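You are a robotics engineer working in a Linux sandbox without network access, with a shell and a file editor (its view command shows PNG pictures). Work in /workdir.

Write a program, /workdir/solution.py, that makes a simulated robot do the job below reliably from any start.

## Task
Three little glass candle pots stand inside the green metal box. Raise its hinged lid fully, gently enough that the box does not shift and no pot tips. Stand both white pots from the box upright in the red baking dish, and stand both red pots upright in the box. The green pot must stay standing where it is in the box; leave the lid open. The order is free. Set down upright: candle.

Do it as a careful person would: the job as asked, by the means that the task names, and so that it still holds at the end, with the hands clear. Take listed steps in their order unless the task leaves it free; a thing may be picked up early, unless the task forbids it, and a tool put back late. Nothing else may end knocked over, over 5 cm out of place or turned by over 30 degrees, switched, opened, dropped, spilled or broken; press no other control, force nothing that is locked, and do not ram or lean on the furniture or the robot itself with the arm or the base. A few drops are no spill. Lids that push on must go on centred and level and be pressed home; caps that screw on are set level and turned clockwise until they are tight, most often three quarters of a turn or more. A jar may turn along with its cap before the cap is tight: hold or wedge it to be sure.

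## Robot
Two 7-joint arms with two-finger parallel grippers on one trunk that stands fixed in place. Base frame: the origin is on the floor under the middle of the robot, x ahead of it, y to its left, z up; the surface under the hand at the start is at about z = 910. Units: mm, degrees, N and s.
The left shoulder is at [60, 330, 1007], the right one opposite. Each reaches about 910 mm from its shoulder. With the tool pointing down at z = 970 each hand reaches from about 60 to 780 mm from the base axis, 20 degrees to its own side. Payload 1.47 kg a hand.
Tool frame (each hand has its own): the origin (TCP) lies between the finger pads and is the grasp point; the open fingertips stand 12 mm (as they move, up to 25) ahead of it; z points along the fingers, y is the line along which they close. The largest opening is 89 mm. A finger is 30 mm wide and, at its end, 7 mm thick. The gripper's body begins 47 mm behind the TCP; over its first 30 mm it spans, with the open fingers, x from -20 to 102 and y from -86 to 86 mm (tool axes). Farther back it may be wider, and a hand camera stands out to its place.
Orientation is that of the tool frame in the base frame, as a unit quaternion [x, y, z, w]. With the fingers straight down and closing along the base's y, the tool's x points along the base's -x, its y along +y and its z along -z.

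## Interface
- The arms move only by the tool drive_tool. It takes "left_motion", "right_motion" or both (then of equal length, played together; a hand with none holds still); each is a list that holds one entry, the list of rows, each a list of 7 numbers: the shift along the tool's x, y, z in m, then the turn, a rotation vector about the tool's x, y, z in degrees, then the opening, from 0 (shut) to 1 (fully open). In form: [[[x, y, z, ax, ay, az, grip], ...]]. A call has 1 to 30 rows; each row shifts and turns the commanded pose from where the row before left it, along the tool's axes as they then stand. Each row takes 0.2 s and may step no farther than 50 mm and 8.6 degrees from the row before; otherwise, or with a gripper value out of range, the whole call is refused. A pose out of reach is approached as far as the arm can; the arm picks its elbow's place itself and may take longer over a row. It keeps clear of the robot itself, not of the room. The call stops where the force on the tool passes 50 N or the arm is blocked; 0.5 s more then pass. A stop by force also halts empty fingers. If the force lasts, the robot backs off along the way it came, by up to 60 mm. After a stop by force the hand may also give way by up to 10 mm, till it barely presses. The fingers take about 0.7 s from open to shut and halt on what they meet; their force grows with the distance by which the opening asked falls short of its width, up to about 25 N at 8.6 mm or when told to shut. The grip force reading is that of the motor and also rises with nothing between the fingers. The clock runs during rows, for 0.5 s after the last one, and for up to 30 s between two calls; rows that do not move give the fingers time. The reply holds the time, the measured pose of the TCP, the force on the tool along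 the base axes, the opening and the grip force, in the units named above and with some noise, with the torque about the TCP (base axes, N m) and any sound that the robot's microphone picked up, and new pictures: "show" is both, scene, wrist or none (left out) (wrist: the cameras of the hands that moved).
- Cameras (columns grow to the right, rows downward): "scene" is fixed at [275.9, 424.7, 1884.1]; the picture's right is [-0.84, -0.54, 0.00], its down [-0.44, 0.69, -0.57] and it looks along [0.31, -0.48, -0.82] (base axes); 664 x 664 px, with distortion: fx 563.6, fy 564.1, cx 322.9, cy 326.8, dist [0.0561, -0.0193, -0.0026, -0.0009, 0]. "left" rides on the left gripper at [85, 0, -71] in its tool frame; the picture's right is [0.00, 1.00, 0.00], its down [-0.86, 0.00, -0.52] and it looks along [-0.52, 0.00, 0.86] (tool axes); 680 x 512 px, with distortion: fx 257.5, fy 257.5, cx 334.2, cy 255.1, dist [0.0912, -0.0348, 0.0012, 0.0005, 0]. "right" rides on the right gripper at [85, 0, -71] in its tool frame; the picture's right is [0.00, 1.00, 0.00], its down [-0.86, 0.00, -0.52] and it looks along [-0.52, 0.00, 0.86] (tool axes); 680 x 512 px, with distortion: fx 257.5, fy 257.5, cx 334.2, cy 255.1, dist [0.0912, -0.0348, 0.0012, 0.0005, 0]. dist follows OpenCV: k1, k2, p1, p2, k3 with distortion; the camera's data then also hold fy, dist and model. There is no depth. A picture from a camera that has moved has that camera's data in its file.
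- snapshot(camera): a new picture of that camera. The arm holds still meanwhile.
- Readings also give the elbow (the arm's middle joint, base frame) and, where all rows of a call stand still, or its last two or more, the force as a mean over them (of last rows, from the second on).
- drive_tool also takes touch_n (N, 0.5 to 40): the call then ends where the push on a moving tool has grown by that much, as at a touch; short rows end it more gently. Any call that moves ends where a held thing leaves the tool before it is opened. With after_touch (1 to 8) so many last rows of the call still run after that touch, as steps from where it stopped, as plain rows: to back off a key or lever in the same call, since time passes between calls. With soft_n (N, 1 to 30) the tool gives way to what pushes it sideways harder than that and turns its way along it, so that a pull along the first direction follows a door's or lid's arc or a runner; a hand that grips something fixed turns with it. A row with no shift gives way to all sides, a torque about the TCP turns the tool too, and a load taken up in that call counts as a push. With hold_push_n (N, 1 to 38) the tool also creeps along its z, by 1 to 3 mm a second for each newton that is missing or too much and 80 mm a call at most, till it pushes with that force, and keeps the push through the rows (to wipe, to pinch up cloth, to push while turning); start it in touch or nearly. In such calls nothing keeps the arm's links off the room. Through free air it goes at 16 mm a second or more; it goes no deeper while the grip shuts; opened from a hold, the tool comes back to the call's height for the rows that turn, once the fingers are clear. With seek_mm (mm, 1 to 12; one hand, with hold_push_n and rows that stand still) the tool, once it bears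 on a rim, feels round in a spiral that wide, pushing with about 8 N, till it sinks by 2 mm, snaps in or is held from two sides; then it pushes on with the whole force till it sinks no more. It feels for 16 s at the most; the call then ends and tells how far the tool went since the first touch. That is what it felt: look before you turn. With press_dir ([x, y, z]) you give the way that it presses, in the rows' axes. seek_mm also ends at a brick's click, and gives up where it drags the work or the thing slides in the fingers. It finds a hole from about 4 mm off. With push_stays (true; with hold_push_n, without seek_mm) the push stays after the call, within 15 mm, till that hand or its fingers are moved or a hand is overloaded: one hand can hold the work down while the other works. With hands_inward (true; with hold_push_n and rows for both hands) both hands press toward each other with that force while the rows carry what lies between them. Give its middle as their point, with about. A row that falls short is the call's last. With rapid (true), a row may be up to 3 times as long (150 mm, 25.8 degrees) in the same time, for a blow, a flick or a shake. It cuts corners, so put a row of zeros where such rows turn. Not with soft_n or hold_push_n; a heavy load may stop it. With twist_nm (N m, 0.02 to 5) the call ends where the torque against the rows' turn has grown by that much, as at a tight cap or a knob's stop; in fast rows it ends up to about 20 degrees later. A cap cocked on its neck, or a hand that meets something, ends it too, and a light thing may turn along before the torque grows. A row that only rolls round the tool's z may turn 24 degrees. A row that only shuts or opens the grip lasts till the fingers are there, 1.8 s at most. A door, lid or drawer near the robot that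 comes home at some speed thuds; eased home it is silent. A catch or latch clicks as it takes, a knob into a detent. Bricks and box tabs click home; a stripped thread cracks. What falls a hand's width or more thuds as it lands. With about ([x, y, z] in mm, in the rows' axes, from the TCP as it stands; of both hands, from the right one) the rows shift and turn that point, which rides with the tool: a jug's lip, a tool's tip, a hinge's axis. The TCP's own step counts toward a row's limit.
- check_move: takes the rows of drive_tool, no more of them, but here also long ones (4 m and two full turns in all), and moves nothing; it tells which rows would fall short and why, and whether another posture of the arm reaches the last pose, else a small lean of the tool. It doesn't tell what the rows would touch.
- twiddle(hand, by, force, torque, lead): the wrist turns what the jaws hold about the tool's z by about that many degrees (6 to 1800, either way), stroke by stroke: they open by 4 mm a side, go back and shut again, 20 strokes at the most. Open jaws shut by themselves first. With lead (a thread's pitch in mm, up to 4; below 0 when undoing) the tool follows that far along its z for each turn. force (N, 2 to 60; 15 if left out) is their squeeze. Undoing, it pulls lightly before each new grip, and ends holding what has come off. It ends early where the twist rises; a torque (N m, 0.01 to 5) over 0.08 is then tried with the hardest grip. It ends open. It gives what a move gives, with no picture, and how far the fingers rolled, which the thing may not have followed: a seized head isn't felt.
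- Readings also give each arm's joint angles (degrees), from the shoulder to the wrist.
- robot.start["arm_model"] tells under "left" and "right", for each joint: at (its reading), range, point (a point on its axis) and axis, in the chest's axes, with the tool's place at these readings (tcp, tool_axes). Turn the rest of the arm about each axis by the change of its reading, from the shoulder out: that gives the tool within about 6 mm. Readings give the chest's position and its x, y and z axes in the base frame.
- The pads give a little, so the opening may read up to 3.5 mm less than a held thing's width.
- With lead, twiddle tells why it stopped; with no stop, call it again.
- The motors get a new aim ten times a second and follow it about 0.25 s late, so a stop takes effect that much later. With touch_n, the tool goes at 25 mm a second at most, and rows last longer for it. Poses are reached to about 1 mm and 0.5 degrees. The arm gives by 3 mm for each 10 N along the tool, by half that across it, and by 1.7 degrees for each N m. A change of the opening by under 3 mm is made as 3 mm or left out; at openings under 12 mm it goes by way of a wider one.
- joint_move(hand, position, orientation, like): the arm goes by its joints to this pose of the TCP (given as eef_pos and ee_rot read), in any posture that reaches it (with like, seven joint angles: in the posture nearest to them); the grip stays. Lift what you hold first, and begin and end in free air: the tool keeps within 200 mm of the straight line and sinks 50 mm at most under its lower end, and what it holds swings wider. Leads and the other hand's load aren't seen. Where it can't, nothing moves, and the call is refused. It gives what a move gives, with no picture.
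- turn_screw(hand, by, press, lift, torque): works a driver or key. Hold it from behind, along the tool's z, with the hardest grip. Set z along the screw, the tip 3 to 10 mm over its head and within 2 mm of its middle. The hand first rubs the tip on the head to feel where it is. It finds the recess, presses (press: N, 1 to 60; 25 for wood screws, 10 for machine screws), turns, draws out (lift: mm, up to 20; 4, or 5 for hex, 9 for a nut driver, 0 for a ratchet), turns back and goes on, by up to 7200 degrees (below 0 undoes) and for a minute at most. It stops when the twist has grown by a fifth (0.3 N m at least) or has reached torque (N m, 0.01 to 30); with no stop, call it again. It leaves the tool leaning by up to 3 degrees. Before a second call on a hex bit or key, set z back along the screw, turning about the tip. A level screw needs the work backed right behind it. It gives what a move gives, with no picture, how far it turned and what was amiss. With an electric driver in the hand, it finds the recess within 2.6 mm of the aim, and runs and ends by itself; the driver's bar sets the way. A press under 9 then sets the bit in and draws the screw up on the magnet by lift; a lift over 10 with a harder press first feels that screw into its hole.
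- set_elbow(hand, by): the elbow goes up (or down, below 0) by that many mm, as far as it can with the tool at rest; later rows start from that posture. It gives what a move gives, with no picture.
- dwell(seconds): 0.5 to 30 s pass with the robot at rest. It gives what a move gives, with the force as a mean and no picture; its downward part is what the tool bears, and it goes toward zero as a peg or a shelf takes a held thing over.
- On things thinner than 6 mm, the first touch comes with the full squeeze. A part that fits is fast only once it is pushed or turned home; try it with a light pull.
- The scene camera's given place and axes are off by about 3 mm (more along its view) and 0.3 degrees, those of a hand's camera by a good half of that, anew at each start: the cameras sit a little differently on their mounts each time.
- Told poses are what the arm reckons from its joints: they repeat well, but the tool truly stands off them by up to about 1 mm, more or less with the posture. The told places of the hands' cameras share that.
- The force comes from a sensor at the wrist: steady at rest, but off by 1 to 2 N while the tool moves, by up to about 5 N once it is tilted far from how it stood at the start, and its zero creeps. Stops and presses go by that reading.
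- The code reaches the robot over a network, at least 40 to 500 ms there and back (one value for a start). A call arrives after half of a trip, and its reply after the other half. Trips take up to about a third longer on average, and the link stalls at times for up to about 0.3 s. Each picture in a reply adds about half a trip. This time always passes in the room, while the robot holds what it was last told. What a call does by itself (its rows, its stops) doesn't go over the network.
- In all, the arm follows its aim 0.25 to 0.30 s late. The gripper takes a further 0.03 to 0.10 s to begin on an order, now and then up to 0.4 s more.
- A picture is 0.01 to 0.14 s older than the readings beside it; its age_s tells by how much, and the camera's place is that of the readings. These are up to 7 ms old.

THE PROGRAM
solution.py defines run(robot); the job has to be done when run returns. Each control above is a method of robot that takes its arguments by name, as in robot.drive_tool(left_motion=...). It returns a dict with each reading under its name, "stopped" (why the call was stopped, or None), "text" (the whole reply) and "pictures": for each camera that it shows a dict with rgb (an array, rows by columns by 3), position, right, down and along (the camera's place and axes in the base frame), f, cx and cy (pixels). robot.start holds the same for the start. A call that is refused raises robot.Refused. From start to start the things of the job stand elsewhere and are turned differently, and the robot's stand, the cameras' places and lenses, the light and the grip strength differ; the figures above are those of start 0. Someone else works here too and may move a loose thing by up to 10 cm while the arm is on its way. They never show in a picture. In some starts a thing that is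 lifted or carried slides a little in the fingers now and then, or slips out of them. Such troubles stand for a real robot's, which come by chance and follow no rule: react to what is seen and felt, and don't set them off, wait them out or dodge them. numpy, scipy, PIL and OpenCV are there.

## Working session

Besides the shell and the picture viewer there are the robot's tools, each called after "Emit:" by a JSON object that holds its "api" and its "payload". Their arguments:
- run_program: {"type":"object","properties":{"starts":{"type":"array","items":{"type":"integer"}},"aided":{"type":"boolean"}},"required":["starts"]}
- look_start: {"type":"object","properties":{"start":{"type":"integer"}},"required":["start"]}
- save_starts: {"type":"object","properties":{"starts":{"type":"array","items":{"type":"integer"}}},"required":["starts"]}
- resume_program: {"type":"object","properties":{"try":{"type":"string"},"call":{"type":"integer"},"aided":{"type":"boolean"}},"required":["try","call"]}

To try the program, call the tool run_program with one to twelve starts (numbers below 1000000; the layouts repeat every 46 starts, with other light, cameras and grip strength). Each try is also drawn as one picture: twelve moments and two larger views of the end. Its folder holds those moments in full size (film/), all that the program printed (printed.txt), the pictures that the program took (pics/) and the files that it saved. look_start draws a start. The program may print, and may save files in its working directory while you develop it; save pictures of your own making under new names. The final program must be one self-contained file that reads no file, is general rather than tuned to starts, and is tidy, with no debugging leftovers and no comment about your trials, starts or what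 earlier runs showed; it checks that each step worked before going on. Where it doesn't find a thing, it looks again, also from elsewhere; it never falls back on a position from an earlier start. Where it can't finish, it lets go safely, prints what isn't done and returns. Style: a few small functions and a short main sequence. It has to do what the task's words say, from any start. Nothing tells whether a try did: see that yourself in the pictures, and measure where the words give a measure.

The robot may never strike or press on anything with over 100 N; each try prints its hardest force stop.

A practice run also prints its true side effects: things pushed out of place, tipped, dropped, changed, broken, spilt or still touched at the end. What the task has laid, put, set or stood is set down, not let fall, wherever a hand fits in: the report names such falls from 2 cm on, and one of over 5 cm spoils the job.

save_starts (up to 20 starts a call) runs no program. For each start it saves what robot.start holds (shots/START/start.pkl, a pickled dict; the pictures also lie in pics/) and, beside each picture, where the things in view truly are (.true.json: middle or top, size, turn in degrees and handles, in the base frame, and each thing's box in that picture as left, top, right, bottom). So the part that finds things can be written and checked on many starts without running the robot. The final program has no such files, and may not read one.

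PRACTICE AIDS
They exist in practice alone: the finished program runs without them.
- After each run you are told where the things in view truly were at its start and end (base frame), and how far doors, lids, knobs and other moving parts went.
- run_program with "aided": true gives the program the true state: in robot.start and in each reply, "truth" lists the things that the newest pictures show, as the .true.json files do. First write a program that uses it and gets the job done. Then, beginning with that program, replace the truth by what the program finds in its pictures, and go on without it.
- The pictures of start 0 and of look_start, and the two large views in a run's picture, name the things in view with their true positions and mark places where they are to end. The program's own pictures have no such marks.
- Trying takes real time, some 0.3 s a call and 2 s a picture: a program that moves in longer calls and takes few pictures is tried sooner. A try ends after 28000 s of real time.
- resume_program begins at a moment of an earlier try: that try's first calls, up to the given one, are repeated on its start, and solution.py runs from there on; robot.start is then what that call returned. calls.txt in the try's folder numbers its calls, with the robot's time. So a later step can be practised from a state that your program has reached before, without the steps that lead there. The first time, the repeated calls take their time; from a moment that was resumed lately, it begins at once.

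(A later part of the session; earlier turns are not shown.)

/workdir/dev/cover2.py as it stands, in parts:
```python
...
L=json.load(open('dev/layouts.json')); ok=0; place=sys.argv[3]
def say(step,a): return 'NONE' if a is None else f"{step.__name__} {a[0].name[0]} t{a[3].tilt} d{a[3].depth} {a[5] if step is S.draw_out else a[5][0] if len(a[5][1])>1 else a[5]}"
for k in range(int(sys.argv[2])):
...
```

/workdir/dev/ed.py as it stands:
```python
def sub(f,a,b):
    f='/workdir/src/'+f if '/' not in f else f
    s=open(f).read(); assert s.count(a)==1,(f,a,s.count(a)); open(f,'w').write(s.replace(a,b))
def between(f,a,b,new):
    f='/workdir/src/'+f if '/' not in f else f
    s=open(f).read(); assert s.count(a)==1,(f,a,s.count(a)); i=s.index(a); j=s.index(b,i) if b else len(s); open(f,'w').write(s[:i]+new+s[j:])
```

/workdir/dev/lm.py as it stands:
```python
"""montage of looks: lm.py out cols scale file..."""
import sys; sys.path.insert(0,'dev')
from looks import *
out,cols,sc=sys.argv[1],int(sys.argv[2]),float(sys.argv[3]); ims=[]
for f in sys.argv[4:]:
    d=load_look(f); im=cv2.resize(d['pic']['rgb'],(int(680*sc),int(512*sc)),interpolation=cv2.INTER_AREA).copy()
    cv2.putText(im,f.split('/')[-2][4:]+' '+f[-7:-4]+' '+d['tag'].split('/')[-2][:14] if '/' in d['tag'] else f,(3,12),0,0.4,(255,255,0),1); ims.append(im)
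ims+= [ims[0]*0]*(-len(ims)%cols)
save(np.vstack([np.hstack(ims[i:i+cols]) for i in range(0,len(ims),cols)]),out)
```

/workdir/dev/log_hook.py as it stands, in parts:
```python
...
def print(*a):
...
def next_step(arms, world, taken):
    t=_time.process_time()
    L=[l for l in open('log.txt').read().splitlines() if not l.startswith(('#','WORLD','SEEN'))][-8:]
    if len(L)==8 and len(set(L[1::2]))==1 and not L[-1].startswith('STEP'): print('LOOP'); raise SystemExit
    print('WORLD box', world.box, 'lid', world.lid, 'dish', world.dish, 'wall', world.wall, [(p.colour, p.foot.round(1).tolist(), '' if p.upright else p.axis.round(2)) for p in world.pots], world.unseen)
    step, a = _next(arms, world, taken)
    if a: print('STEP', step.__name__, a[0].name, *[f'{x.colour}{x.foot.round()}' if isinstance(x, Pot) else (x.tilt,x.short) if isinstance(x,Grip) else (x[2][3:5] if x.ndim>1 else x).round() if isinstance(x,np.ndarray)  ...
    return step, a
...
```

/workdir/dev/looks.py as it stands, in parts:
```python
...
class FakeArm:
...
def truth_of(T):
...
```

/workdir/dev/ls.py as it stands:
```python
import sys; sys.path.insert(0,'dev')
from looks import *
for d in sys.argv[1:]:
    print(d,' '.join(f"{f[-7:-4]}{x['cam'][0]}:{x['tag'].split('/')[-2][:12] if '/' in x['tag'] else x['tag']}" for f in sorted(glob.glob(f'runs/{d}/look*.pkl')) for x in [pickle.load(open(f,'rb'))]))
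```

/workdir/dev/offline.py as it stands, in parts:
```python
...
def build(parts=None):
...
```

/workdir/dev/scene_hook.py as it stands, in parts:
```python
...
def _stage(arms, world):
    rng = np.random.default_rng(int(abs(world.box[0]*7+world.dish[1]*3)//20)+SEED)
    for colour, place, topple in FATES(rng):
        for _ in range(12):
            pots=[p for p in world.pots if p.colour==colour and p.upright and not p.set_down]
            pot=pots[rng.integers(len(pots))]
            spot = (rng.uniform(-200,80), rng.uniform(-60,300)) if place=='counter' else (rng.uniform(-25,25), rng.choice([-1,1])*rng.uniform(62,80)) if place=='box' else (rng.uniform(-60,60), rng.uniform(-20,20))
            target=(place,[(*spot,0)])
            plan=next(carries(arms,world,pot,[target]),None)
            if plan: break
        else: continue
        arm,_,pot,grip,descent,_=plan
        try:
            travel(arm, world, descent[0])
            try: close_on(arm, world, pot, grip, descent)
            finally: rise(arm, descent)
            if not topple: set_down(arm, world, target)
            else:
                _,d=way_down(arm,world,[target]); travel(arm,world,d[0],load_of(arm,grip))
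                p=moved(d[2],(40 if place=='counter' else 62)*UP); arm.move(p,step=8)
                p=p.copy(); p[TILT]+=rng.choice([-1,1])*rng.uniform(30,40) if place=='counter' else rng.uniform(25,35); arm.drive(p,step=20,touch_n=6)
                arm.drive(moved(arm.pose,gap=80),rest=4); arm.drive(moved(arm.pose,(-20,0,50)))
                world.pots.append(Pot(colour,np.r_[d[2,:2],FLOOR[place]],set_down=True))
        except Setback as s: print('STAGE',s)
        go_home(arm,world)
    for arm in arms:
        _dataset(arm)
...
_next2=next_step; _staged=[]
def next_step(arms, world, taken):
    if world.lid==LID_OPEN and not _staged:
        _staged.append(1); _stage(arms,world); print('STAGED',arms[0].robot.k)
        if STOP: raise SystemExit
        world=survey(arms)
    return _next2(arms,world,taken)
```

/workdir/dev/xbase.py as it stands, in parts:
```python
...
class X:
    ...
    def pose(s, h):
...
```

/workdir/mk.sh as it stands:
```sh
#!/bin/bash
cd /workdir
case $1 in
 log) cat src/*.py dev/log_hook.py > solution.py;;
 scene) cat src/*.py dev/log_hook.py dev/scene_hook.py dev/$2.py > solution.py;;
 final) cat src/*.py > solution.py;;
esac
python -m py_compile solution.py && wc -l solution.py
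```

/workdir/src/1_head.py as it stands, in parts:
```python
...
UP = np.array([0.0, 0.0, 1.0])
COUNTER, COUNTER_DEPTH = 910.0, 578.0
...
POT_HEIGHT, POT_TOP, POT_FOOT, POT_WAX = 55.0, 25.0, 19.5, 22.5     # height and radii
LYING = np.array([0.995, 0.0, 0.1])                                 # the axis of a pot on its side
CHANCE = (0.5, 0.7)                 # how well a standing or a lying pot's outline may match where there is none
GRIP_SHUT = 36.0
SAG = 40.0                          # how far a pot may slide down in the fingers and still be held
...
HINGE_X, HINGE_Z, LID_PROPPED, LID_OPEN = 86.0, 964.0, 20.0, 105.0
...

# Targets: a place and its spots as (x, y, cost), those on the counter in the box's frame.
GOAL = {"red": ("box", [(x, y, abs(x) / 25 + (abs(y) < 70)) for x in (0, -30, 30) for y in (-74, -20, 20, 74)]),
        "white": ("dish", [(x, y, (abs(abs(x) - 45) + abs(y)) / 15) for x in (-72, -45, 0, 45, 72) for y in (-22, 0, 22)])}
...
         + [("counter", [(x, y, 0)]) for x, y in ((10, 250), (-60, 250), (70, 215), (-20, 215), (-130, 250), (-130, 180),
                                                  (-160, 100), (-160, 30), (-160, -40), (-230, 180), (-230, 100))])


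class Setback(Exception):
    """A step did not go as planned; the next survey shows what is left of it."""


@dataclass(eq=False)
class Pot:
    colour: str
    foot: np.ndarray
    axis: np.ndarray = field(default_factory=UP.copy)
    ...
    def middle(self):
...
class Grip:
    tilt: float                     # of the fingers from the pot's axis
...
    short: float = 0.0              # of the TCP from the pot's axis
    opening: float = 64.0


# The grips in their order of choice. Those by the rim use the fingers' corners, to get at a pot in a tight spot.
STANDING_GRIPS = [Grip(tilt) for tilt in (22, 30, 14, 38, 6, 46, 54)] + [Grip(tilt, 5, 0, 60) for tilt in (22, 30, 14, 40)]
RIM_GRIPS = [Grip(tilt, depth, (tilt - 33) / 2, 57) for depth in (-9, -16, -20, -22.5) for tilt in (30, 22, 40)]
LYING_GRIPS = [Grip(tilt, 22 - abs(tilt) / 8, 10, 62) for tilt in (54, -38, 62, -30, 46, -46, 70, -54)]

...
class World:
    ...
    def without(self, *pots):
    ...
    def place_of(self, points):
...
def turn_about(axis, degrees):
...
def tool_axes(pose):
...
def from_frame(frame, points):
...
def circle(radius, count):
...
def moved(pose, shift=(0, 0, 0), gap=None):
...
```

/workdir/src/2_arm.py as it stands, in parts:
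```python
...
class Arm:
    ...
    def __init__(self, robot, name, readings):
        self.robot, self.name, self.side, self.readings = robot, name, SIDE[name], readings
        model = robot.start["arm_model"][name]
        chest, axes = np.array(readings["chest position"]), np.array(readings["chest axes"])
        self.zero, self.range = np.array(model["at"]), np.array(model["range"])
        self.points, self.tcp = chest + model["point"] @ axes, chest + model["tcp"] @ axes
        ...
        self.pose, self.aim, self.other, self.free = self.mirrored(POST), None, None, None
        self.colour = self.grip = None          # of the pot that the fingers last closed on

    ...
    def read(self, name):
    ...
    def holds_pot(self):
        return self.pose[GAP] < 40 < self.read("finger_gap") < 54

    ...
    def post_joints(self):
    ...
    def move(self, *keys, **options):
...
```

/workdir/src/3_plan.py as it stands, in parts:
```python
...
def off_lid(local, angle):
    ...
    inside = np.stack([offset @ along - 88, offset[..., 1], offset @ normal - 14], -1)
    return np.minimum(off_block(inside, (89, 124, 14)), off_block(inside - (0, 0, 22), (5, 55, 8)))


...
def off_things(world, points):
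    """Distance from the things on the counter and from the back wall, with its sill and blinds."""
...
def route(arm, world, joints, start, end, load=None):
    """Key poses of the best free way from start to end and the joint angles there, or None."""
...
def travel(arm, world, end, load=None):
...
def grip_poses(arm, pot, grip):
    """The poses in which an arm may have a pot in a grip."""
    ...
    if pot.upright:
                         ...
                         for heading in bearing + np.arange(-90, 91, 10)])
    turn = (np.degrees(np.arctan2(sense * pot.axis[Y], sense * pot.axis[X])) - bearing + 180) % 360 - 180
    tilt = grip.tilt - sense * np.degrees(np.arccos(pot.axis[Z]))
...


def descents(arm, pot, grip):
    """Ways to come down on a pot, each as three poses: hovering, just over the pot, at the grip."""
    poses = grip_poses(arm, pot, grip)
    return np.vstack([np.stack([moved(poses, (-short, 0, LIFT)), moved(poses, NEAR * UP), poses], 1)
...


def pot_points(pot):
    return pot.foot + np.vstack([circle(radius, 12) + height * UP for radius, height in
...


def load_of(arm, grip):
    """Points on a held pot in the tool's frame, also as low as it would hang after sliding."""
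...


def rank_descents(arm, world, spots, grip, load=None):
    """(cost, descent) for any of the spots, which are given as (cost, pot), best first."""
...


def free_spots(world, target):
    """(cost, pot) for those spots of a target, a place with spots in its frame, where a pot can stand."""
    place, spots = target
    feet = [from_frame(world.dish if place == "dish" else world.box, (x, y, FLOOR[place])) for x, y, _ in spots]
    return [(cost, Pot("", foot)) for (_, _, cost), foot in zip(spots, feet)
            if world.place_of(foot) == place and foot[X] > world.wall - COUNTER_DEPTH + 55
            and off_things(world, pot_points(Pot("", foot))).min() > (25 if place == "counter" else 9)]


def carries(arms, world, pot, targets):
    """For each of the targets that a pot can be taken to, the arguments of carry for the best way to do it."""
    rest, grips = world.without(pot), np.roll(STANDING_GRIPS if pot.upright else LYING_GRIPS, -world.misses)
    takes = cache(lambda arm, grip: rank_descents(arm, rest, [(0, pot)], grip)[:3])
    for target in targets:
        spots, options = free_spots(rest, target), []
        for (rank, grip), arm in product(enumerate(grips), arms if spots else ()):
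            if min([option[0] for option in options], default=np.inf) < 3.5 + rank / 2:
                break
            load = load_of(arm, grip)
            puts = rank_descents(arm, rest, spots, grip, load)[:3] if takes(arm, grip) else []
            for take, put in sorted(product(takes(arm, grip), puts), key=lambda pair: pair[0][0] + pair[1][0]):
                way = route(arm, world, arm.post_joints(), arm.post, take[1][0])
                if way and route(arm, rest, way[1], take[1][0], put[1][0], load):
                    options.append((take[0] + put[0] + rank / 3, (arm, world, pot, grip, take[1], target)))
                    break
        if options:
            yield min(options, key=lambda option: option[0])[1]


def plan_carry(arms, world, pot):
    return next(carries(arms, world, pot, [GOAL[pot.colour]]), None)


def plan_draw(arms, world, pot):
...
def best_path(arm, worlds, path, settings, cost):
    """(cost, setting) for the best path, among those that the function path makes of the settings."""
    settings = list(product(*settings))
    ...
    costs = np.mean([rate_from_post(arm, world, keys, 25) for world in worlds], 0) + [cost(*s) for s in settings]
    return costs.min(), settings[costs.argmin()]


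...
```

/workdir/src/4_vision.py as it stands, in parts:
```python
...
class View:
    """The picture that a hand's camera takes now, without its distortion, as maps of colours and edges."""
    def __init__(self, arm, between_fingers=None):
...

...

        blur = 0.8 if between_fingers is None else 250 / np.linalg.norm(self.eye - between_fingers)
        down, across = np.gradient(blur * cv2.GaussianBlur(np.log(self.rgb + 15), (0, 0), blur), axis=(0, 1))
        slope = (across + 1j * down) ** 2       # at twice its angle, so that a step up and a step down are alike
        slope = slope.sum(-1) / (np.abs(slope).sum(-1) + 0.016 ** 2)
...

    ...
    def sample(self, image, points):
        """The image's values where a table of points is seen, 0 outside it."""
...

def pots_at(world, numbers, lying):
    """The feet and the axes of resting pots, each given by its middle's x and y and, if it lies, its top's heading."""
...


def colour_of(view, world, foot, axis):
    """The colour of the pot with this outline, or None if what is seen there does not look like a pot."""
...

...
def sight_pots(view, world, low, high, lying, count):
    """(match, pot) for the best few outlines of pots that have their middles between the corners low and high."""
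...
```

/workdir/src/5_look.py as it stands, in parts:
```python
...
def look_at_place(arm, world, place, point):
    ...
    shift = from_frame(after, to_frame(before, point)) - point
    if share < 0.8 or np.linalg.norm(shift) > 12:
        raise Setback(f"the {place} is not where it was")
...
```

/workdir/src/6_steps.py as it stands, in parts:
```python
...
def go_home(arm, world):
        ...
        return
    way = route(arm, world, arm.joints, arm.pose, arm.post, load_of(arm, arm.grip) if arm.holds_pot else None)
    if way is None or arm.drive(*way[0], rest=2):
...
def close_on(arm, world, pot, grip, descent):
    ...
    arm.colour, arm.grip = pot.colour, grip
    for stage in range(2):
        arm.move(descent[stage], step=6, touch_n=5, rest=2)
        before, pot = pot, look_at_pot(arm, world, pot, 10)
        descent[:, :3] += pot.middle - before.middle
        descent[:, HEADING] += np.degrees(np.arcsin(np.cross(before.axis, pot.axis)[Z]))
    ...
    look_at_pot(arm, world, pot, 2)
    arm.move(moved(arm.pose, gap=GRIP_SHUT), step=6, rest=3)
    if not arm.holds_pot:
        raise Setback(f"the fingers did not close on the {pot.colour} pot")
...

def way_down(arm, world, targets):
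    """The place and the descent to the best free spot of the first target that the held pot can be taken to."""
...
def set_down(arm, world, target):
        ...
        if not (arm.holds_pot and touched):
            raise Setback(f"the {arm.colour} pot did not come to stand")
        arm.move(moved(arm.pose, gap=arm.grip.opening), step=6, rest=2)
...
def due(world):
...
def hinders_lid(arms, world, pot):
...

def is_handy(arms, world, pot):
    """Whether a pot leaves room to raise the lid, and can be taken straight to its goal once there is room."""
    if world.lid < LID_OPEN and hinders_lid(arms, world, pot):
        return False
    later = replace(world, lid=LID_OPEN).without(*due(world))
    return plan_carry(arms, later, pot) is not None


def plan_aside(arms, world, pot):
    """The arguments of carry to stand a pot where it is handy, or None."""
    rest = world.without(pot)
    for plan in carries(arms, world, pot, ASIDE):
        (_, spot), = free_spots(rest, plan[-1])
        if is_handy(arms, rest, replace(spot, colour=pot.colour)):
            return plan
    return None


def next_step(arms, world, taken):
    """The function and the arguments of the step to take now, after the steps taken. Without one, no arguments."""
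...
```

```bash
cd /workdir; python - <<'E'
import sys; sys.path.insert(0,'dev')
from ed import *
sub('3_plan.py',"(5, 55, 8))","(7, 57, 10))")
sub('3_plan.py','''    """(cost, setting) for the best path, among those that the function path makes of the settings."""''',
'''    """(cost, setting) for the best path that the function path makes of the settings, or a next best after misses."""''')
sub('3_plan.py',"""    return costs.min(), settings[costs.argmin()]
""","""    choice = np.argsort(costs)[worlds[0].misses // 2 % max(1, np.isfinite(costs).sum())]
    return costs[choice], settings[choice]
""")
# grips
sub('1_head.py',"""    opening: float = 64.0
""","""    opening: float = 64.0
    twist: float = 0.0              # of the hand about the vertical, on a pot that lies and is left lying
""")
between('1_head.py',"LYING_GRIPS =","\n\n@dataclass\nclass World",'''RIGHTING_GRIPS = [Grip(tilt, 22 - abs(tilt) / 8, 10, 62) for tilt in (54, -38, 62, -30, 46, -46, 70, -54)]
LAYING_GRIPS = [Grip(84 + lean, depth, short, opening, twist) for lean in (10, 25, 0, 40)
                for depth, short, opening, twists in ((25, 15, 59, (0, 180)), (27.5, 24, 65, (90, -90))) for twist in twists]
''')
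between('1_head.py',"# Targets:","\n\nclass Setback",'''# Targets: a place and its spots as (x, y, cost), those on the counter in the box's frame.
# A third entry is the heading with which a pot is to lie there.
GOAL = {"red": ("box", [(x, y, abs(x) / 25 + (abs(y) < 70)) for x in (0, -30, 30) for y in (-74, -20, 20, 74)]),
        "white": ("dish", [(x, y, (abs(abs(x) - 45) + abs(y)) / 15) for x in (-72, -45, 0, 45, 72) for y in (-22, 0, 22)])}
ASIDE = ([("box", [(x, y, 0)]) for x, y in ((0, -74), (-30, -70), (0, 74), (-30, 70))]
         + [("counter", [(x, y, 0)]) for x, y in ((10, 250), (-60, 250), (70, 215), (-20, 215), (-130, 250), (-130, 180),
                                                  (-160, 100), (-160, 30), (-160, -40), (-230, 180), (-230, 100))])
LAID = {"red": [("counter", [(x, y, 0)], heading) for x, y in ((-30, 240), (-130, 240), (40, 230)) for heading in (0, -60, 180)],
        "white": [("box", [(-10, y, 0)], heading) for y in (-70, 70) for heading in (90, -90)]
        + [("dish", [(x, 0, 0)], heading) for x in (0, -40, 40) for heading in (0, 180)]}
''')
between('3_plan.py',"    turn = (np.degrees(np.arctan2(sense","\n\ndef descents",'''    heading = np.degrees(np.arctan2(sense * pot.axis[Y], sense * pot.axis[X])) + grip.twist
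    tilt = grip.tilt - sense * np.degrees(np.arccos(pot.axis[Z]))
    return np.array([[*(place + grip.short * UP), bearing + (heading - bearing + 180) % 360 - 180, tilt, 0, grip.opening]])
''')
between('3_plan.py',"def load_of(","def rank_descents",'''def load_of(pot, pose):
    """Points on a pot that is gripped in a pose, in the tool's frame, also as low as it would hang after sliding."""
    points = pot_points(pot)
    return (np.vstack([points, points[:12] - SAG * pot.axis]) - pose[:3]) @ tool_axes(pose)


''')
between('3_plan.py',"def free_spots(","def plan_carry",'''def free_spots(world, target):
    """(cost, pot) for those spots of a target where there is room for a pot."""
    place, spots, *lying = target
    frame, spots = world.dish if place == "dish" else world.box, np.array(spots, float)
    numbers = from_frame(frame, spots * (1, 1, 0)) + (frame[2] + sum(lying)) * UP
    pots = [Pot("", foot, axis) for foot, axis in zip(*pots_at(world, numbers, bool(lying)))]
    return [(cost, pot) for cost, pot in zip(spots[:, 2], pots)
            if world.place_of(pot.middle) == place and pot.middle[X] > world.wall - COUNTER_DEPTH + 55
            and off_things(world, pot_points(pot)).min() > (25 if place == "counter" else 9)]


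def carries(arms, world, pot, targets):
    """For each of the targets that a pot can be taken to, the arguments of carry for the best way to do it."""
    rest = world.without(pot)
    takes = cache(lambda arm, grip: rank_descents(arm, rest, [(0, pot)], grip)[:3])
    for target in targets:
        spots, options = free_spots(rest, target), []
        grips = STANDING_GRIPS if pot.upright else LAYING_GRIPS if target[2:] else RIGHTING_GRIPS
        for (rank, grip), arm in product(enumerate(np.roll(grips, -world.misses)), arms if spots else ()):
            if min([option[0] for option in options], default=np.inf) < 3.5 + rank / 2:
                break
            load = load_of(pot, grip_poses(arm, pot, grip)[0])
            puts = rank_descents(arm, rest, spots, grip, load)[:3] if takes(arm, grip) else []
            for take, put in sorted(product(takes(arm, grip), puts), key=lambda pair: pair[0][0] + pair[1][0]):
                way = route(arm, world, arm.post_joints(), arm.post, take[1][0])
                if way and route(arm, rest, way[1], take[1][0], put[1][0], load):
                    options.append((take[0] + put[0] + rank / 3, (arm, world, pot, grip, take[1], target)))
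                    break
        if options:
            yield min(options, key=lambda option: option[0])[1]


''')
# move pots_at to the planning part
s=open('src/4_vision.py').read(); i=s.index('def pots_at'); j=s.index('def colour_of'); f=s[i:j]; open('src/4_vision.py','w').write(s[:i]+s[j:])
sub('3_plan.py',"def pot_points(",f+"def pot_points(")
sub('2_arm.py',"self.colour = self.grip = None          # of the pot that the fingers last closed on","self.colour = self.grip = self.load = None      # of the pot that the fingers last closed on")
sub('2_arm.py','< 40 < self.read("finger_gap") < 54','< 40 < self.read("finger_gap") < 58')
sub('6_steps.py',"load_of(arm, arm.grip) if arm.holds_pot else None","arm.load if arm.holds_pot else None")
sub('6_steps.py',"""    arm.move(moved(arm.pose, gap=GRIP_SHUT), step=6, rest=3)
""","""    arm.load = load_of(pot, arm.pose)
    arm.move(moved(arm.pose, gap=GRIP_SHUT), step=6, rest=3)
""")
between('6_steps.py',"def way_down(","    try:\n        for stage in range(2):\n            arm.move(descent[stage], step=6, touch_n=5, rest=2)\n            if place",'''def way_down(arm, world, wished):
    """The place and the descent to the best free spot for the held pot, in the wished target if that can be."""
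    laying = arm.grip in LAYING_GRIPS
    for target in [wished, *ASIDE, *GOAL.values(), *LAID["white"], *LAID["red"]]:
        spots = free_spots(world, target) if bool(target[2:]) == laying else []
        for _, descent in rank_descents(arm, world, spots, arm.grip, arm.load)[:10] if spots else ():
            descent = moved(descent, gap=GRIP_SHUT)
            if route(arm, world, arm.joints, arm.pose, descent[0], arm.load):
                return target[0], descent
    raise Setback(f"no free spot for the {arm.colour} pot")


def set_down(arm, world, target):
    """Carry the held pot over a free spot, lower it until it rests there, and let go."""
    place, descent = way_down(arm, world, target)
    travel(arm, world, descent[0], arm.load)
''')
sub('6_steps.py',"did not come to stand","did not come to rest")
between('6_steps.py',"def is_handy(","def next_step(",'''def is_handy(arms, world, pot):
    """Whether a pot leaves room to raise the lid, and can be taken straight to its goal once there is room."""
    if world.lid < LID_OPEN and hinders_lid(arms, world, pot):
        return False
    later = replace(world, lid=LID_OPEN).without(*due(world))
    return plan_carry(arms, later, pot) is not None


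def plan_aside(arms, world, pot):
    """The arguments of carry to stand a pot where it is handy, or else to lay it where it can be stood up, or None."""
    rest = world.without(pot)
    for plan in carries(arms, world, pot, ASIDE + LAID[pot.colour] * (not pot.upright)):
        spot = replace(free_spots(rest, plan[-1])[0][1], colour=pot.colour)
        if is_handy(arms, rest, spot) if spot.upright else any(carries(arms, rest, spot, ASIDE)):
            return plan
    return None


''')
s=open('dev/cover2.py').read().replace("t{a[3].tilt} d{a[3].depth}","t{a[3].tilt} w{a[3].twist}"); open('dev/cover2.py','w').write(s)
s=open('dev/scene_hook.py').read().replace("load_of(arm,grip)","arm.load").replace("way_down(arm,world,[target])","way_down(arm,world,target)"); open('dev/scene_hook.py','w').write(s)
E
export OMP_NUM_THREADS=1; (python dev/cover2.py 1 30 counter > /tmp/c1.txt &  python dev/cover2.py 2 20 box > /tmp/c2.txt; wait); cat /tmp/c1.txt /tmp/c2.txt
```

```text
9 [600. -62.] [692. 250.] -28 gap 140 carry l t94 w0 ('counter', [(-30, 240, 0)], 0) 6s
32 [600. -30.] [811. 355.] 104 gap 31 NONE 4s
39 [626. -50.] [762. 237.] -35 gap 95 carry l t94 w0 ('counter', [(-30, 240, 0)], 0) 4s
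0 [631.   4.] [770. 316.] -79 gap 118 carry l t94 w90 ('counter', [(-30, 240, 0)], 0) 4s
2 [604.   2.] [818. 157.] 115 gap 83 carry l t-30 w0.0 ('counter', [(10, 250, 0)]) 18s
24 [566.   0.] [788. 127.] -177 gap 51 NONE 4s
19 [550.  51.] [814. 263.] 58 gap 18 NONE 5s
0 [631.   4.] [862. 145.] -142 gap 22 NONE 4s
13 [600.  18.] [652. 286.] 179 gap 123 carry l t-30 w0.0 ('counter', [(10, 250, 0)]) 12s
30 [550. -32.] [715.  70.] -45 gap 26 NONE 4s
direct 20
33 [600.  20.] [ 38. -82.] -73 gap 1 NONE 4s
10 [546.   0.] [ 27. -62.] 36 gap 13 carry r t94 w-90 ('dish', [(0, 0, 0)], 0) 7s
35 [650. -74.] [-13. -63.] 66 gap 8 carry r t70 w0.0 ('counter', [(10, 250, 0)]) 24s
2 [604.   2.] [ 1. 78.] -55 gap 6 carry l t84 w0 ('box', [(-10, -70, 0)], 90) 6s
35 [650. -74.] [-47. -79.] 70 gap 2 NONE 4s
31 [600. -47.] [11. 72.] 6 gap 18 carry r t94 w90 ('dish', [(0, 0, 0)], 0) 8s
8 [585. -50.] [14. 66.] 141 gap 15 carry r t94 w-90 ('dish', [(0, 0, 0)], 0) 8s
17 [655.   0.] [-34. -80.] 8 gap 14 NONE 4s
20 [705.  51.] [-5. 80.] 73 gap 3 carry l t94 w180 ('dish', [(0, 0, 0)], 0) 13s
1 [ 651. -119.] [-39. -64.] -109 gap 6 carry r t94 w90 ('dish', [(0, 0, 0)], 0) 6s
31 [600. -47.] [ 32. -87.] 23 gap 2 NONE 4s
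24 [566.   0.] [ 26. -61.] 21 gap 16 carry r t109 w-90 ('dish', [(0, 0, 0)], 0) 7s
19 [550.  51.] [ 21. -59.] 146 gap 1 carry r t84 w0 ('box', [(-10, -70, 0)], 90) 6s
21 [509.   0.] [-4. 64.] -87 gap 9 carry l t70 w0.0 ('counter', [(10, 250, 0)]) 17s
21 [509.   0.] [23. 78.] 46 gap 2 NONE 4s
4 [702.   1.] [28. 76.] 149 gap 6 carry r t124 w-90 ('dish', [(0, 0, 0)], 0) 7s
32 [600. -30.] [ 49. -46.] 82 gap 0 NONE 4s
4 [702.   1.] [-32. -85.] 77 gap 2 carry r t94 w0 ('dish', [(0, 0, 0)], 0) 8s
6 [613. -50.] [-17. -62.] -11 gap 16 carry r t94 w90 ('dish', [(0, 0, 0)], 0) 7s
29 [550. -18.] [-38.  60.] -9 gap 9 carry r t94 w0 ('box', [(-10, -70, 0)], 90) 7s
direct 0
```

```bash
cd /workdir; sed -i 's/for lean in (10, 25, 0, 40)/for lean in (10, 25, 0, 40, 54)/' src/1_head.py
cat > dev/resume_hook.py <<'E'
_run2=run
def run(robot):
    import pickle
    robot.start['arm_model']=pickle.load(open(f'/workdir/shots/{START}/start.pkl','rb'))['arm_model']; _run2(robot)
E
sed -i 's|^ final)| resume) (cat src/*.py dev/log_hook.py; echo START=$2; cat dev/resume_hook.py) > solution.py;;\n final)|' mk.sh; sed -i "s/(x.tilt,x.short) if isinstance(x,Grip)/(x.tilt,x.depth,x.twist) if isinstance(x,Grip)/; s/(x\[0\],)+x\[1\]\[0\]\[:2\])/(x[0],)+x[1][0][:2]+x[2:])/" dev/log_hook.py; ./mk.sh resume 12
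```

```text
1284 solution.py
```

Emit:
{"api": "resume_program", "payload": {"try": "032_start12", "call": 132, "aided": true}}

```text
start 12: the program ran to its end; ended at 976 s after 247 calls; force stops 0; side effects: votive tipped; votive was dropped, not set down; votive candle was let fall 7 cm into its place; picture: runs/034_start12/film.png
truly, at the start (base frame, mm): cash box lid middle [598.0, -46.0, 986.0], turned to -0.0 degrees (shut 0.0, open 105.0); dish top [550.0, -316.0, 915.0], turned 0.0 degrees; votive candle middle [801.0, 125.0, 937.0], turned -127.0 degrees; votive candle middle [439.0, 384.0, 937.0], turned -104.0 degrees; cash box middle [600.0, -46.0, 936.0], turned -90.0 degrees
truly, at the end (base frame, mm): cash box lid middle [732.0, -46.0, 1044.0], turned to 105.0 degrees (shut 0.0, open 105.0); votive candle middle [639.0, -97.0, 936.0], turned 4.0 degrees; dish top [550.0, -316.0, 915.0], turned 0.0 degrees; votive candle middle [593.0, -318.0, 942.0], turned 10.0 degrees; votive candle middle [604.0, 27.0, 941.0], turned -151.0 degrees; cash box top [602.0, -46.0, 914.0], turned -90.0 degrees; votive candle middle [589.0, -117.0, 941.0], turned -97.0 degrees; votive candle middle [601.0, -38.0, 941.0], turned 5.0 degrees; baking dish middle [550.0, -316.0, 939.0], turned 0.0 degrees; kettle lid middle [707.0, 665.0, 1061.0], turned -160.0 degrees
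truly, parts that move: cash box lid turns from 0 (shut) to 105 (open) degrees: -0 at the start, -0 to 105 on the way, 105 at the end; pull-out bread board slides from 0 (shut) to 300 (open) mm: 0 at the start, 0 to 0 on the way, 0 at the end; utensil drawer slides from 0 (shut) to 390 (open) mm: 0 at the start, 0 to 0 on the way, 0 at the end; blind vane six turns from 0 (shut) to 70 (open) degrees: 0 at the start, 0 to 0 on the way, 0 at the end; blind vane seven turns from 0 (shut) to 70 (open) degrees: 0 at the start, 0 to 0 on the way, 0 at the end; blind vane eight turns from 0 (shut) to 70 (open) degrees: 0 at the start, 0 to 0 on the way, 0 at the end; blind vane five turns from 0 (shut) to 70 (open) degrees: 0 at the start, 0 to 0 on the way, 0 at the end; blind vane two turns from 0 (shut) to 70 (open) degrees: 0 at the start, 0 to 0 on the way, 0 at the end
{'the white pot is not where it was': 3, 'the box is not where it was': 1, 'Not done: a white pot does not stand in the dish': 1}
```

```bash
cd /workdir; python dev/sum.py 34 | cut -c1-150; grep SEEN runs/034*/log.txt | cut -c6-60 | tr '\n' ' '
```

```text
== 034_start12
STEP carry right white[542. 215. 910.] (22, 19.0, 0.0) [48. 22.] dish 16s box [601.8 -47.2   0.4]
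the white pot is not where it was
STEP carry right white[542. 214. 910.] (14, 19.0, 0.0) [48. 14.] dish 15s box [601.9 -46.7   0.4]
the white pot is not where it was
STEP carry right white[542. 214. 910.] (14, 19.0, 0.0) [48. 14.] dish 13s box [601.9 -46.8   0.4]
the white pot is not where it was
STEP carry right white[541. 214. 910.] (22, 5, 0.0) [48. 22.] dish 14s box [601.8 -47.1   0.5]
STEP carry left red[802. 125. 910.] (40, 5, 0.0) [-55. 40.] box 8s box [601.8 -46.9   0.4]
STEP carry right red[444. 204. 910.] (22, 5, 0.0) [54. 22.] box 10s box [601.9 -46.9   0.5]
the box is not where it was
STEP set_down right box 0s box [601.6 -45.6   0.3]
Not done: a white pot does not stand in the dish
END
[(0.6, 'white', array([ 0.9, -2.2]), 1.0)] [(0.77, 'white', array([ 1.9, -0.3]), 1.0)] [(0.57, 'white', array([ 1. , -1.5]), 1.0)] [(0.56, 'white', array([ 0.5, -4. ]), 1.0)] [(0.57, 'white', array([ 0. , -2.5]), 1.0)] [(0.68, 'white', array([ 1.1, -1.7]), 1.0)] [(0.65, 'white', array([2.4, 0.1]), 1.0)] [(0.72, 'white', array([-1.5, -1. ]), 1.0)] [(0.92, 'red', array([-0.9, -1.4]), 1.0)] [(0.96, 'red', array([0.4, 0.4]), 1.0)] [(0.92, 'red', array([ 0. , -0.5]), 1.0)] [(0.95, 'red', array([ 1.9, -2. ]), 1.0)] [(0.92, 'red', array([-0.9,  0.5]), 1.0)] [(0.86, 'red', array([ 1.5, -1.5]), 1.0)] 
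```

```bash
cd /workdir; python dev/ls.py 034_start12 | tr ' ' '\n' | grep look_at | tr '\n' ' '; grep -B1 "not where it was" runs/0{28,29,33}*/log.txt | grep SEEN | cut -c1-120
```

```text
009r:look_at_pot 010r:look_at_pot 011r:look_at_pot 020r:look_at_pot 029r:look_at_pot 038r:look_at_pot 039r:look_at_pot 040r:look_at_pot 041r:look_at_plac 042r:look_at_plac 051l:look_at_pot 052l:look_at_pot 053l:look_at_pot 054l:look_at_plac 055l:look_at_plac 064r:look_at_pot 065r:look_at_pot 066r:look_at_pot 067r:look_at_plac 068r:look_at_plac 074r:look_at_plac 075r:look_at_plac 
```

```bash
cd /workdir; grep -B3 "not where it was" runs/0{28,29,32,33}*/log.txt | grep -E "SEEN|not where" | cut -c1-120; d=runs/034_start12; python dev/lm.py pics/a1.png 3 0.75 $d/look0{09,11,20,67,68,75}.pkl
```

```text
runs/028_start0/log.txt-SEEN [(0.55, 'white', array([ 0.5, -1. ]), 1.0)]
runs/028_start0/log.txt:the white pot is not where it was
runs/028_start14/log.txt-SEEN [(0.49, 'white', array([-2.,  0.]), 1.0)]
runs/028_start14/log.txt:the white pot is not where it was
runs/028_start14/log.txt-SEEN [(0.48, 'white', array([-1.5,  1. ]), 1.0)]
runs/028_start14/log.txt:the white pot is not where it was
runs/028_start14/log.txt-SEEN [(0.49, 'white', array([-1.,  3.]), 1.0)]
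runs/028_start14/log.txt:the white pot is not where it was
runs/028_start14/log.txt-SEEN [(0.42, 'white', array([-1. ,  3.5]), 1.0)]
runs/028_start14/log.txt:the white pot is not where it was
runs/028_start20/log.txt-SEEN [(0.33, 'green', array([-8.5, -5.7]), 1.0)]
runs/028_start20/log.txt:the white pot is not where it was
runs/029_start14/log.txt-SEEN [(0.65, 'white', array([  7.8, -12.5]), 0.04)]
runs/029_start14/log.txt:the white pot is not where it was
runs/029_start14/log.txt-SEEN [(0.67, 'white', array([  7.9, -11. ]), 0.03)]
runs/029_start14/log.txt:the white pot is not where it was
runs/029_start14/log.txt-SEEN [(0.67, 'white', array([  7.8, -10.5]), 0.04)]
runs/029_start14/log.txt:the white pot is not where it was
runs/029_start14/log.txt-SEEN [(0.66, 'white', array([  7.9, -11.5]), 0.04)]
runs/029_start14/log.txt:the white pot is not where it was
runs/032_start9/log.txt-SEEN []
runs/032_start9/log.txt:STAGE the red pot is not where it was
runs/033_start1/log.txt-SEEN [(0.45, 'white', array([-1.5,  6.5]), 1.0)]
runs/033_start1/log.txt:the red pot is not where it was
runs/033_start11/log.txt-SEEN []
runs/033_start11/log.txt:the red pot is not where it was
```

View /workdir/pics/a1.png

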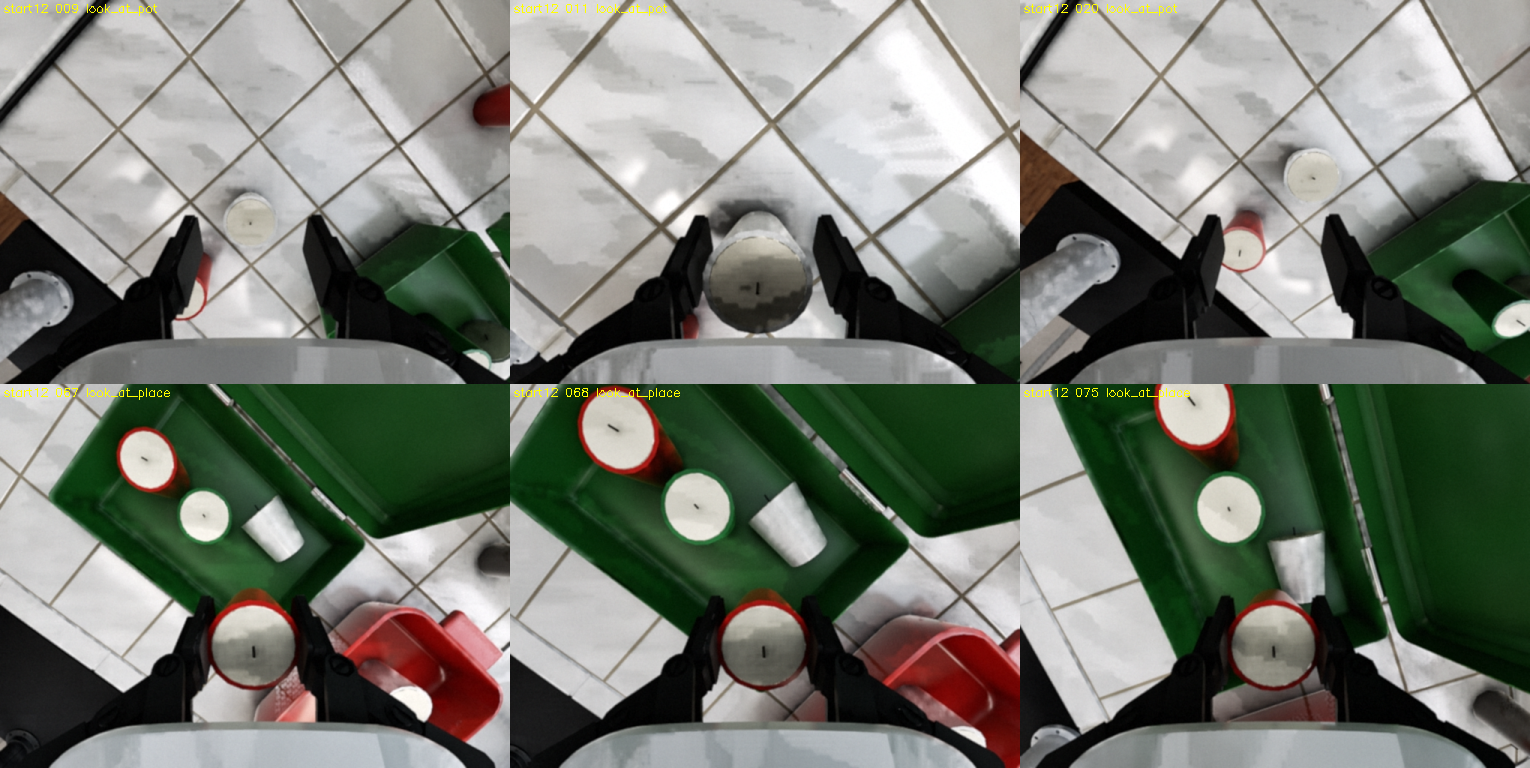

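```bash
cd /workdir; python - <<'E'
import sys; sys.path.insert(0,'dev')
from ed import *
sub('4_vision.py',"""        down, across = np.gradient(blur * cv2.GaussianBlur(np.log(self.rgb + 15), (0, 0), blur), axis=(0, 1))
""","""        layers = np.log(self.rgb + 15)
        layers = np.dstack([layers, CREAM * cv2.GaussianBlur(layers @ np.float32([0.5, 0.5, -1]), (0, 0), 0.8)])
        down, across = np.gradient(blur * cv2.GaussianBlur(layers, (0, 0), blur), axis=(0, 1))
""")
sub('1_head.py',"CHANCE =","CREAM = 3.0                         # weight of the edges between wax and grey, which may be alike in brightness\nCHANCE =")
sub('5_look.py',"if share < 0.8 or","if share < 0.6 or")
E
cat > dev/p11.py <<'E'
"""close looks: match of true pots by kind, and of empty spots, against CREAM"""
import sys; sys.path.insert(0,'dev')
from offline import *; from looks import *
S=build(); np.set_printoptions(precision=2,suppress=True,linewidth=200)
F=[f for p in ('034*','028_start14','033_start1','033_start15','033_start7','033_start14') for f in sorted(glob.glob(f'runs/{p}/look*.pkl'))]
L=[l for l in map(load_look,F) if 'look_at_pot' in l['tag']]
for k in map(float,sys.argv[1:]):
    S.CREAM=k; res={}
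    for l in L:
        T=truth_of(l['truth']); a=FakeArm(l); tcp=a.m[0]
        if not T['pots']: continue
        t=min(T['pots'],key=lambda p:np.linalg.norm(p[:2]-tcp[:2]))
        if np.linalg.norm(t[:2]-tcp[:2])>60 or t[3]>10: continue
        class W: floor=staticmethod(lambda p,z=t[2]-27: z+0*p[...,0])
        W.place_of=lambda p:'counter'
        v=S.View(a,t[:3]); r=S.sight_pots(v,W,t[:2]-6,t[:2]+6,False,1)
        red=v.sample(v.red,(t[:3]+(0,0,27.5)+S.circle(24,20))[None]).mean()>0.15
        kind='red' if red else 'wcounter' if t[2]<939 else 'wbox'
        res.setdefault(kind,[]).append((r[0][0],np.linalg.norm(r[0][1].middle[:2]-t[:2])) if r else (0,0))
        if kind!='wbox':
            for o in ((70,0),(0,75),(50,-70)):
                r=S.sight_pots(v,W,t[:2]+o-10,t[:2]+o+10,False,1); res.setdefault('empty',[]).append((r[0][0] if r else 0.3,0))
    print('CREAM',k)
    for kind,r in res.items(): r=np.array(r); print('  ',kind,len(r),np.percentile(r[:,0],(0,10,50,90,100)),'err',np.percentile(r[:,1],(50,100)))
E
export OMP_NUM_THREADS=1; (python dev/p11.py 0 2 > /tmp/c1.txt &  python dev/p11.py 3.5 6 > /tmp/c2.txt; wait); cat /tmp/c1.txt /tmp/c2.txt
```

```text
CREAM 0.0
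   wcounter 8 [0.55 0.56 0.62 0.75 0.78] err [2.39 4.61]
   empty 141 [0.3  0.3  0.3  0.4  0.58] err [0. 0.]
   red 39 [0.84 0.88 0.92 0.96 0.98] err [1.52 4.5 ]
   wbox 48 [0.63 0.71 0.83 0.89 0.91] err [1.97 6.18]
CREAM 2.0
   wcounter 8 [0.61 0.67 0.71 0.77 0.81] err [2.53 5.1 ]
   empty 141 [0.3  0.3  0.3  0.4  0.58] err [0. 0.]
   red 39 [0.86 0.89 0.93 0.96 0.98] err [1.49 4.5 ]
   wbox 48 [0.73 0.76 0.88 0.93 0.94] err [1.96 4.3 ]
CREAM 3.5
   wcounter 8 [0.64 0.71 0.78 0.8  0.83] err [2.39 4.22]
   empty 141 [0.3  0.3  0.3  0.4  0.57] err [0. 0.]
   red 39 [0.87 0.9  0.94 0.97 0.98] err [1.38 4.5 ]
   wbox 48 [0.77 0.78 0.9  0.96 0.96] err [1.9  5.02]
CREAM 6.0
   wcounter 8 [0.71 0.79 0.83 0.85 0.86] err [2.29 4.53]
   empty 141 [0.3  0.3  0.3  0.42 0.56] err [0. 0.]
   red 39 [0.87 0.91 0.94 0.97 0.98] err [1.38 4.53]
   wbox 48 [0.78 0.81 0.92 0.97 0.98] err [1.75 4.12]
```

```bash
cd /workdir; sed -i 's/^CREAM = 3.0 /CREAM = 6.0 /' src/1_head.py; export OMP_NUM_THREADS=1; (python dev/p8.py 0 032_start{6,8,9,10,12} | grep -vE "0\.[0-9]+[rg]" > /tmp/c1.txt &  python dev/p9.py 032_start{8,9,12} | sed 's/np.float64//g;s/np.True_/T/g;s/np.False_/F/g' > /tmp/c2.txt; wait); cat /tmp/c1.txt /tmp/c2.txt; cat dev/p7.py
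```

```text
032_start6
   [659.  37. 941.   0.] box 0.83w 0.65? 0.95w 0.90w 0.94w 0.54? 0.98w 0.96w
   [583. 156. 937.   0.] counter 0.79w 0.87w 0.94w 0.91w 0.82w 0.87w 0.87w 0.84w
   false [(0.61, 7, 'w', [566, -525]), (0.6, 4, '?', [591, -88]), (0.55, 5, 'w', [290, -72]), (0.55, 4, 'w', [652, -261]), (0.53, 6, 'r', [525, -505]), (0.53, 4, '?', [575, -18]), (0.53, 2, 'w', [772, 84])]
032_start8
   [483. 216. 937.   0.] counter 0.83w 0.93w 0.87w 0.71w   -   0.73w 0.85w 0.84w
   false [(0.59, 0, 'w', [870, 543]), (0.58, 5, 'g', [642, -194]), (0.57, 7, '?', [674, 138]), (0.56, 7, 'w', [626, -527]), (0.56, 6, '?', [384, -84]), (0.55, 6, 'r', [586, -497]), (0.55, 1, '?', [550, 2])]
032_start9
   [475.  86. 937.   0.] counter 0.78w 0.88w 0.91w 0.67w 0.68w 0.80w 0.84w   -  
   false [(0.61, 6, 'w', [552, -466]), (0.61, 4, '?', [473, -308]), (0.59, 7, 'w', [588, -490]), (0.58, 6, 'w', [752, -226]), (0.58, 5, 'w', [506, -494]), (0.56, 5, '?', [460, -272]), (0.56, 0, 'w', [732, -302])]
032_start10
   [547. -75. 941.   0.] box 0.85w 0.92w 0.92w 0.94w 0.94w 0.94w 0.99w 0.91w
   false [(0.66, 7, 'w', [627, -500]), (0.63, 5, 'w', [414, 213]), (0.62, 7, 'w', [484, -150]), (0.62, 5, 'w', [542, -492]), (0.56, 6, 'w', [591, -464]), (0.56, 0, '?', [530, 41]), (0.55, 5, 'w', [415, 168])]
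032_start12
   [541. 212. 937.   0.] counter 0.72w 0.86w 0.89w 0.84w 0.59? 0.58? 0.82w 0.76w
   false [(0.65, 7, 'w', [593, -492]), (0.65, 7, 'w', [588, -198]), (0.62, 7, 'w', [534, -195]), (0.62, 6, 'w', [557, -467]), (0.59, 5, 'w', [512, -488]), (0.59, 0, 'w', [514, 248]), (0.58, 5, 'w', [554, -197])]
032_start8 views 8 47s [] [('r', T, (1.3)), ('g', T, (1.0)), ('w', T, (2.1)), ('r', T, (1.8)), ('w', F, (0.5))]
   false False [(0.09, 'white', 870.0, 543.0), (0.08, 'green', 642.0, -194.0), (0.07, '?', 674.0, 138.0), (0.07, '?', 662.0, 303.0)]
   false True [(0.12, 'white', 715.0, 231.0), (0.12, 'white', 625.0, -241.0), (0.12, 'white', 621.0, -242.0), (0.12, 'white', 515.0, -237.0)]
032_start9 views 8 49s [] [('g', T, (3.5)), ('r', T, (3.2)), ('w', T, (3.1)), ('r', T, (2.8)), ('w', F, (3.8))]
   false False [(0.11, 'white', 552.0, -466.0), (0.11, '?', 473.0, -308.0), (0.09, 'white', 588.0, -490.0), (0.08, 'white', 752.0, -226.0)]
   false True [(0.12, 'white', 564.0, -215.0), (0.12, '?', 624.0, -16.0), (0.11, 'white', 457.0, -207.0), (0.11, '?', 635.0, -104.0)]
032_start12 views 8 51s [] [('r', T, (0.7)), ('g', T, (1.0)), ('w', T, (1.9)), ('r', T, (0.9)), ('w', F, (0.4))]
   false False [(0.15, 'white', 593.0, -492.0), (0.15, 'white', 588.0, -198.0), (0.12, 'white', 557.0, -467.0), (0.12, 'white', 534.0, -195.0)]
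   false True [(0.12, 'white', 634.0, 133.0), (0.1, 'white', 567.0, -200.0), (0.1, 'white', 528.0, -196.0), (0.09, '?', 629.0, 8.0)]
import sys; sys.path.insert(0,'dev')
from offline import *; from looks import *
S=build(); np.set_printoptions(precision=0,suppress=True,linewidth=200)
last=None
for pat in sys.argv[1:]:
  for a,b in surveys(pat):
    T=truth_of(a['truth']+b['truth']); key=(a['file'].split('/')[-2],T['box'][3]>50,len(T['pots']),round(sum(p[1] for p in T['pots'])/50),max([p[3] for p in T['pots']]+[0])>30)
    if key==last: continue
    last=key; t0=time.time(); w=S.make_out([view_of(S,a),view_of(S,b)],[])
    if w is None: print(a['file'][14:-4],'NONE'); continue
    o=''
    for q in w.pots:
        p=min(T['pots'],key=lambda p:np.linalg.norm(p[:2]-q.middle[:2])); e=np.linalg.norm(p[:2]-q.middle[:2])
        o+=f" {q.colour[0]}{w.place_of(q.foot)[:2]}{'' if q.upright else '~'}{e:.0f}"+('' if (p[3]<30)==q.upright else '!!')
    print(a['file'][14:-4],f'lid {w.lid:.0f}',o,w.unseen or '',f'{time.time()-t0:.0f}s')
```

```bash
cd /workdir; python - <<'E'
import sys; sys.path.insert(0,'dev')
from ed import *
between('1_head.py',"@dataclass(frozen=True)","\n\n@dataclass\nclass World",'''@dataclass(frozen=True)
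class Grip:
    tilt: float                     # of the fingers from the pot's axis
    depth: float = 19.0             # of the TCP under the pot's rim
    opening: float = 64.0
    ahead: float = 0.0              # of the TCP from the pot's axis, along the hand's heading
    over: float = 0.0               # of the TCP over the axis of a lying pot
    twist: float = 0.0              # of the hand's heading from that of a lying pot


# The grips in their order of choice: for a standing pot, for one in a tight spot, to right a lying one, and to move
# a lying one as it lies, by its sides or its ends.
STANDING_GRIPS = [Grip(tilt) for tilt in (22, 30, 14, 38, 6, 46, 54)] + [Grip(tilt, 5, 60) for tilt in (22, 30, 14, 40)]
RIM_GRIPS = [Grip(tilt, depth, 57, (33 - tilt) / 2) for depth in (-9, -16, -20, -22.5) for tilt in (30, 22, 40)]
RIGHTING_GRIPS = [Grip(tilt, 22 - abs(tilt) / 8, 62, over=10) for tilt in (54, -38, 62, -30, 46, -46, 70, -54)]
LAYING_GRIPS = [Grip(84 + lean, 27, opening, ahead, over, twist) for ahead in (0, -10, 10) for lean in (10, 25, 0, 40, 54)
                for twist, opening, over in ((0, 58, 16), (180, 58, 16), (90, 64, 25), (-90, 64, 25))]
''')
between('3_plan.py',"def grip_poses(","def descents(",'''def grip_poses(arm, pot, grip):
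    """The poses in which an arm may have a pot in a grip."""
    place, sense = pot.foot + (POT_HEIGHT - grip.depth) * pot.axis, np.sign(grip.tilt)
    bearing = arm.bearing(place)
    if pot.upright:
        turns, tilt, ahead = np.arange(-90, 91, 10), grip.tilt, grip.ahead - sense * grip.over
    else:
        heading = np.degrees(np.arctan2(sense * pot.axis[Y], sense * pot.axis[X])) + grip.twist
        turns, tilt = [(heading - bearing + 180) % 360 - 180], grip.tilt - sense * np.degrees(np.arccos(pot.axis[Z]))
        place, ahead = place + grip.over * UP, grip.ahead
    return np.array([[*(place + ahead * turn_about(UP, bearing + turn)[:, X]), bearing + turn, tilt, 0, grip.opening]
                     for turn in turns])


''')
E
export OMP_NUM_THREADS=1; (python dev/cover2.py 2 16 dish > /tmp/c1.txt &  python dev/cover2.py 2 20 box > /tmp/c2.txt; wait); cat /tmp/c1.txt; grep -E "NONE|direct" /tmp/c2.txt; ./mk.sh resume 12
```

```text
33 [600.  20.] [-43.  17.] -160 gap 13 carry r t70 w0.0 ('counter', [(10, 250, 0)]) 18s
10 [546.   0.] [-66.  -7.] 22 gap 4 carry r t94 w0 ('box', [(-10, -70, 0)], 90) 4s
27 [550. 152.] [66. 16.] 65 gap 17 carry r t94 w-90 ('dish', [(0, 0, 0)], 0) 11s
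26 [600.  35.] [ 3. 10.] -34 gap 23 carry r t94 w0 ('box', [(-10, -70, 0)], 90) 4s
18 [550. 178.] [-0. 21.] 119 gap 16 carry r t94 w0 ('box', [(-10, -70, 0)], 90) 5s
34 [559.   0.] [  4. -31.] -58 gap 1 carry r t70 w0.0 ('counter', [(10, 250, 0)]) 11s
4 [702.   1.] [ 64. -13.] 143 gap 7 carry r t94 w-90 ('dish', [(0, 0, 0)], 0) 11s
27 [550. 152.] [ 51. -10.] 33 gap 19 carry l t70 w0.0 ('counter', [(10, 250, 0)]) 9s
38 [600.  72.] [23.  0.] -4 gap 35 carry r t70 w0.0 ('counter', [(10, 250, 0)]) 17s
17 [655.   0.] [14. 13.] 90 gap 27 carry r t70 w0.0 ('counter', [(10, 250, 0)]) 15s
37 [600. 160.] [-10. -20.] 173 gap 11 carry l t94 w180 ('box', [(-10, -70, 0)], 90) 6s
9 [600. -62.] [-25.   3.] -40 gap 31 carry r t70 w0.0 ('counter', [(10, 250, 0)]) 17s
1 [ 651. -119.] [-67. -32.] -178 gap 5 NONE 6s
30 [550. -32.] [ 22. -24.] -71 gap 20 carry r t94 w180 ('box', [(-10, -70, 0)], 90) 7s
17 [655.   0.] [12. 30.] -105 gap 9 carry r t94 w90 ('dish', [(0, 0, 0)], 0) 10s
direct 1
33 [600.  20.] [ 38. -82.] -73 gap 1 NONE 6s
35 [650. -74.] [-47. -79.] 70 gap 2 NONE 6s
32 [600. -30.] [ 49. -46.] 82 gap 0 NONE 6s
direct 0
1291 solution.py
```

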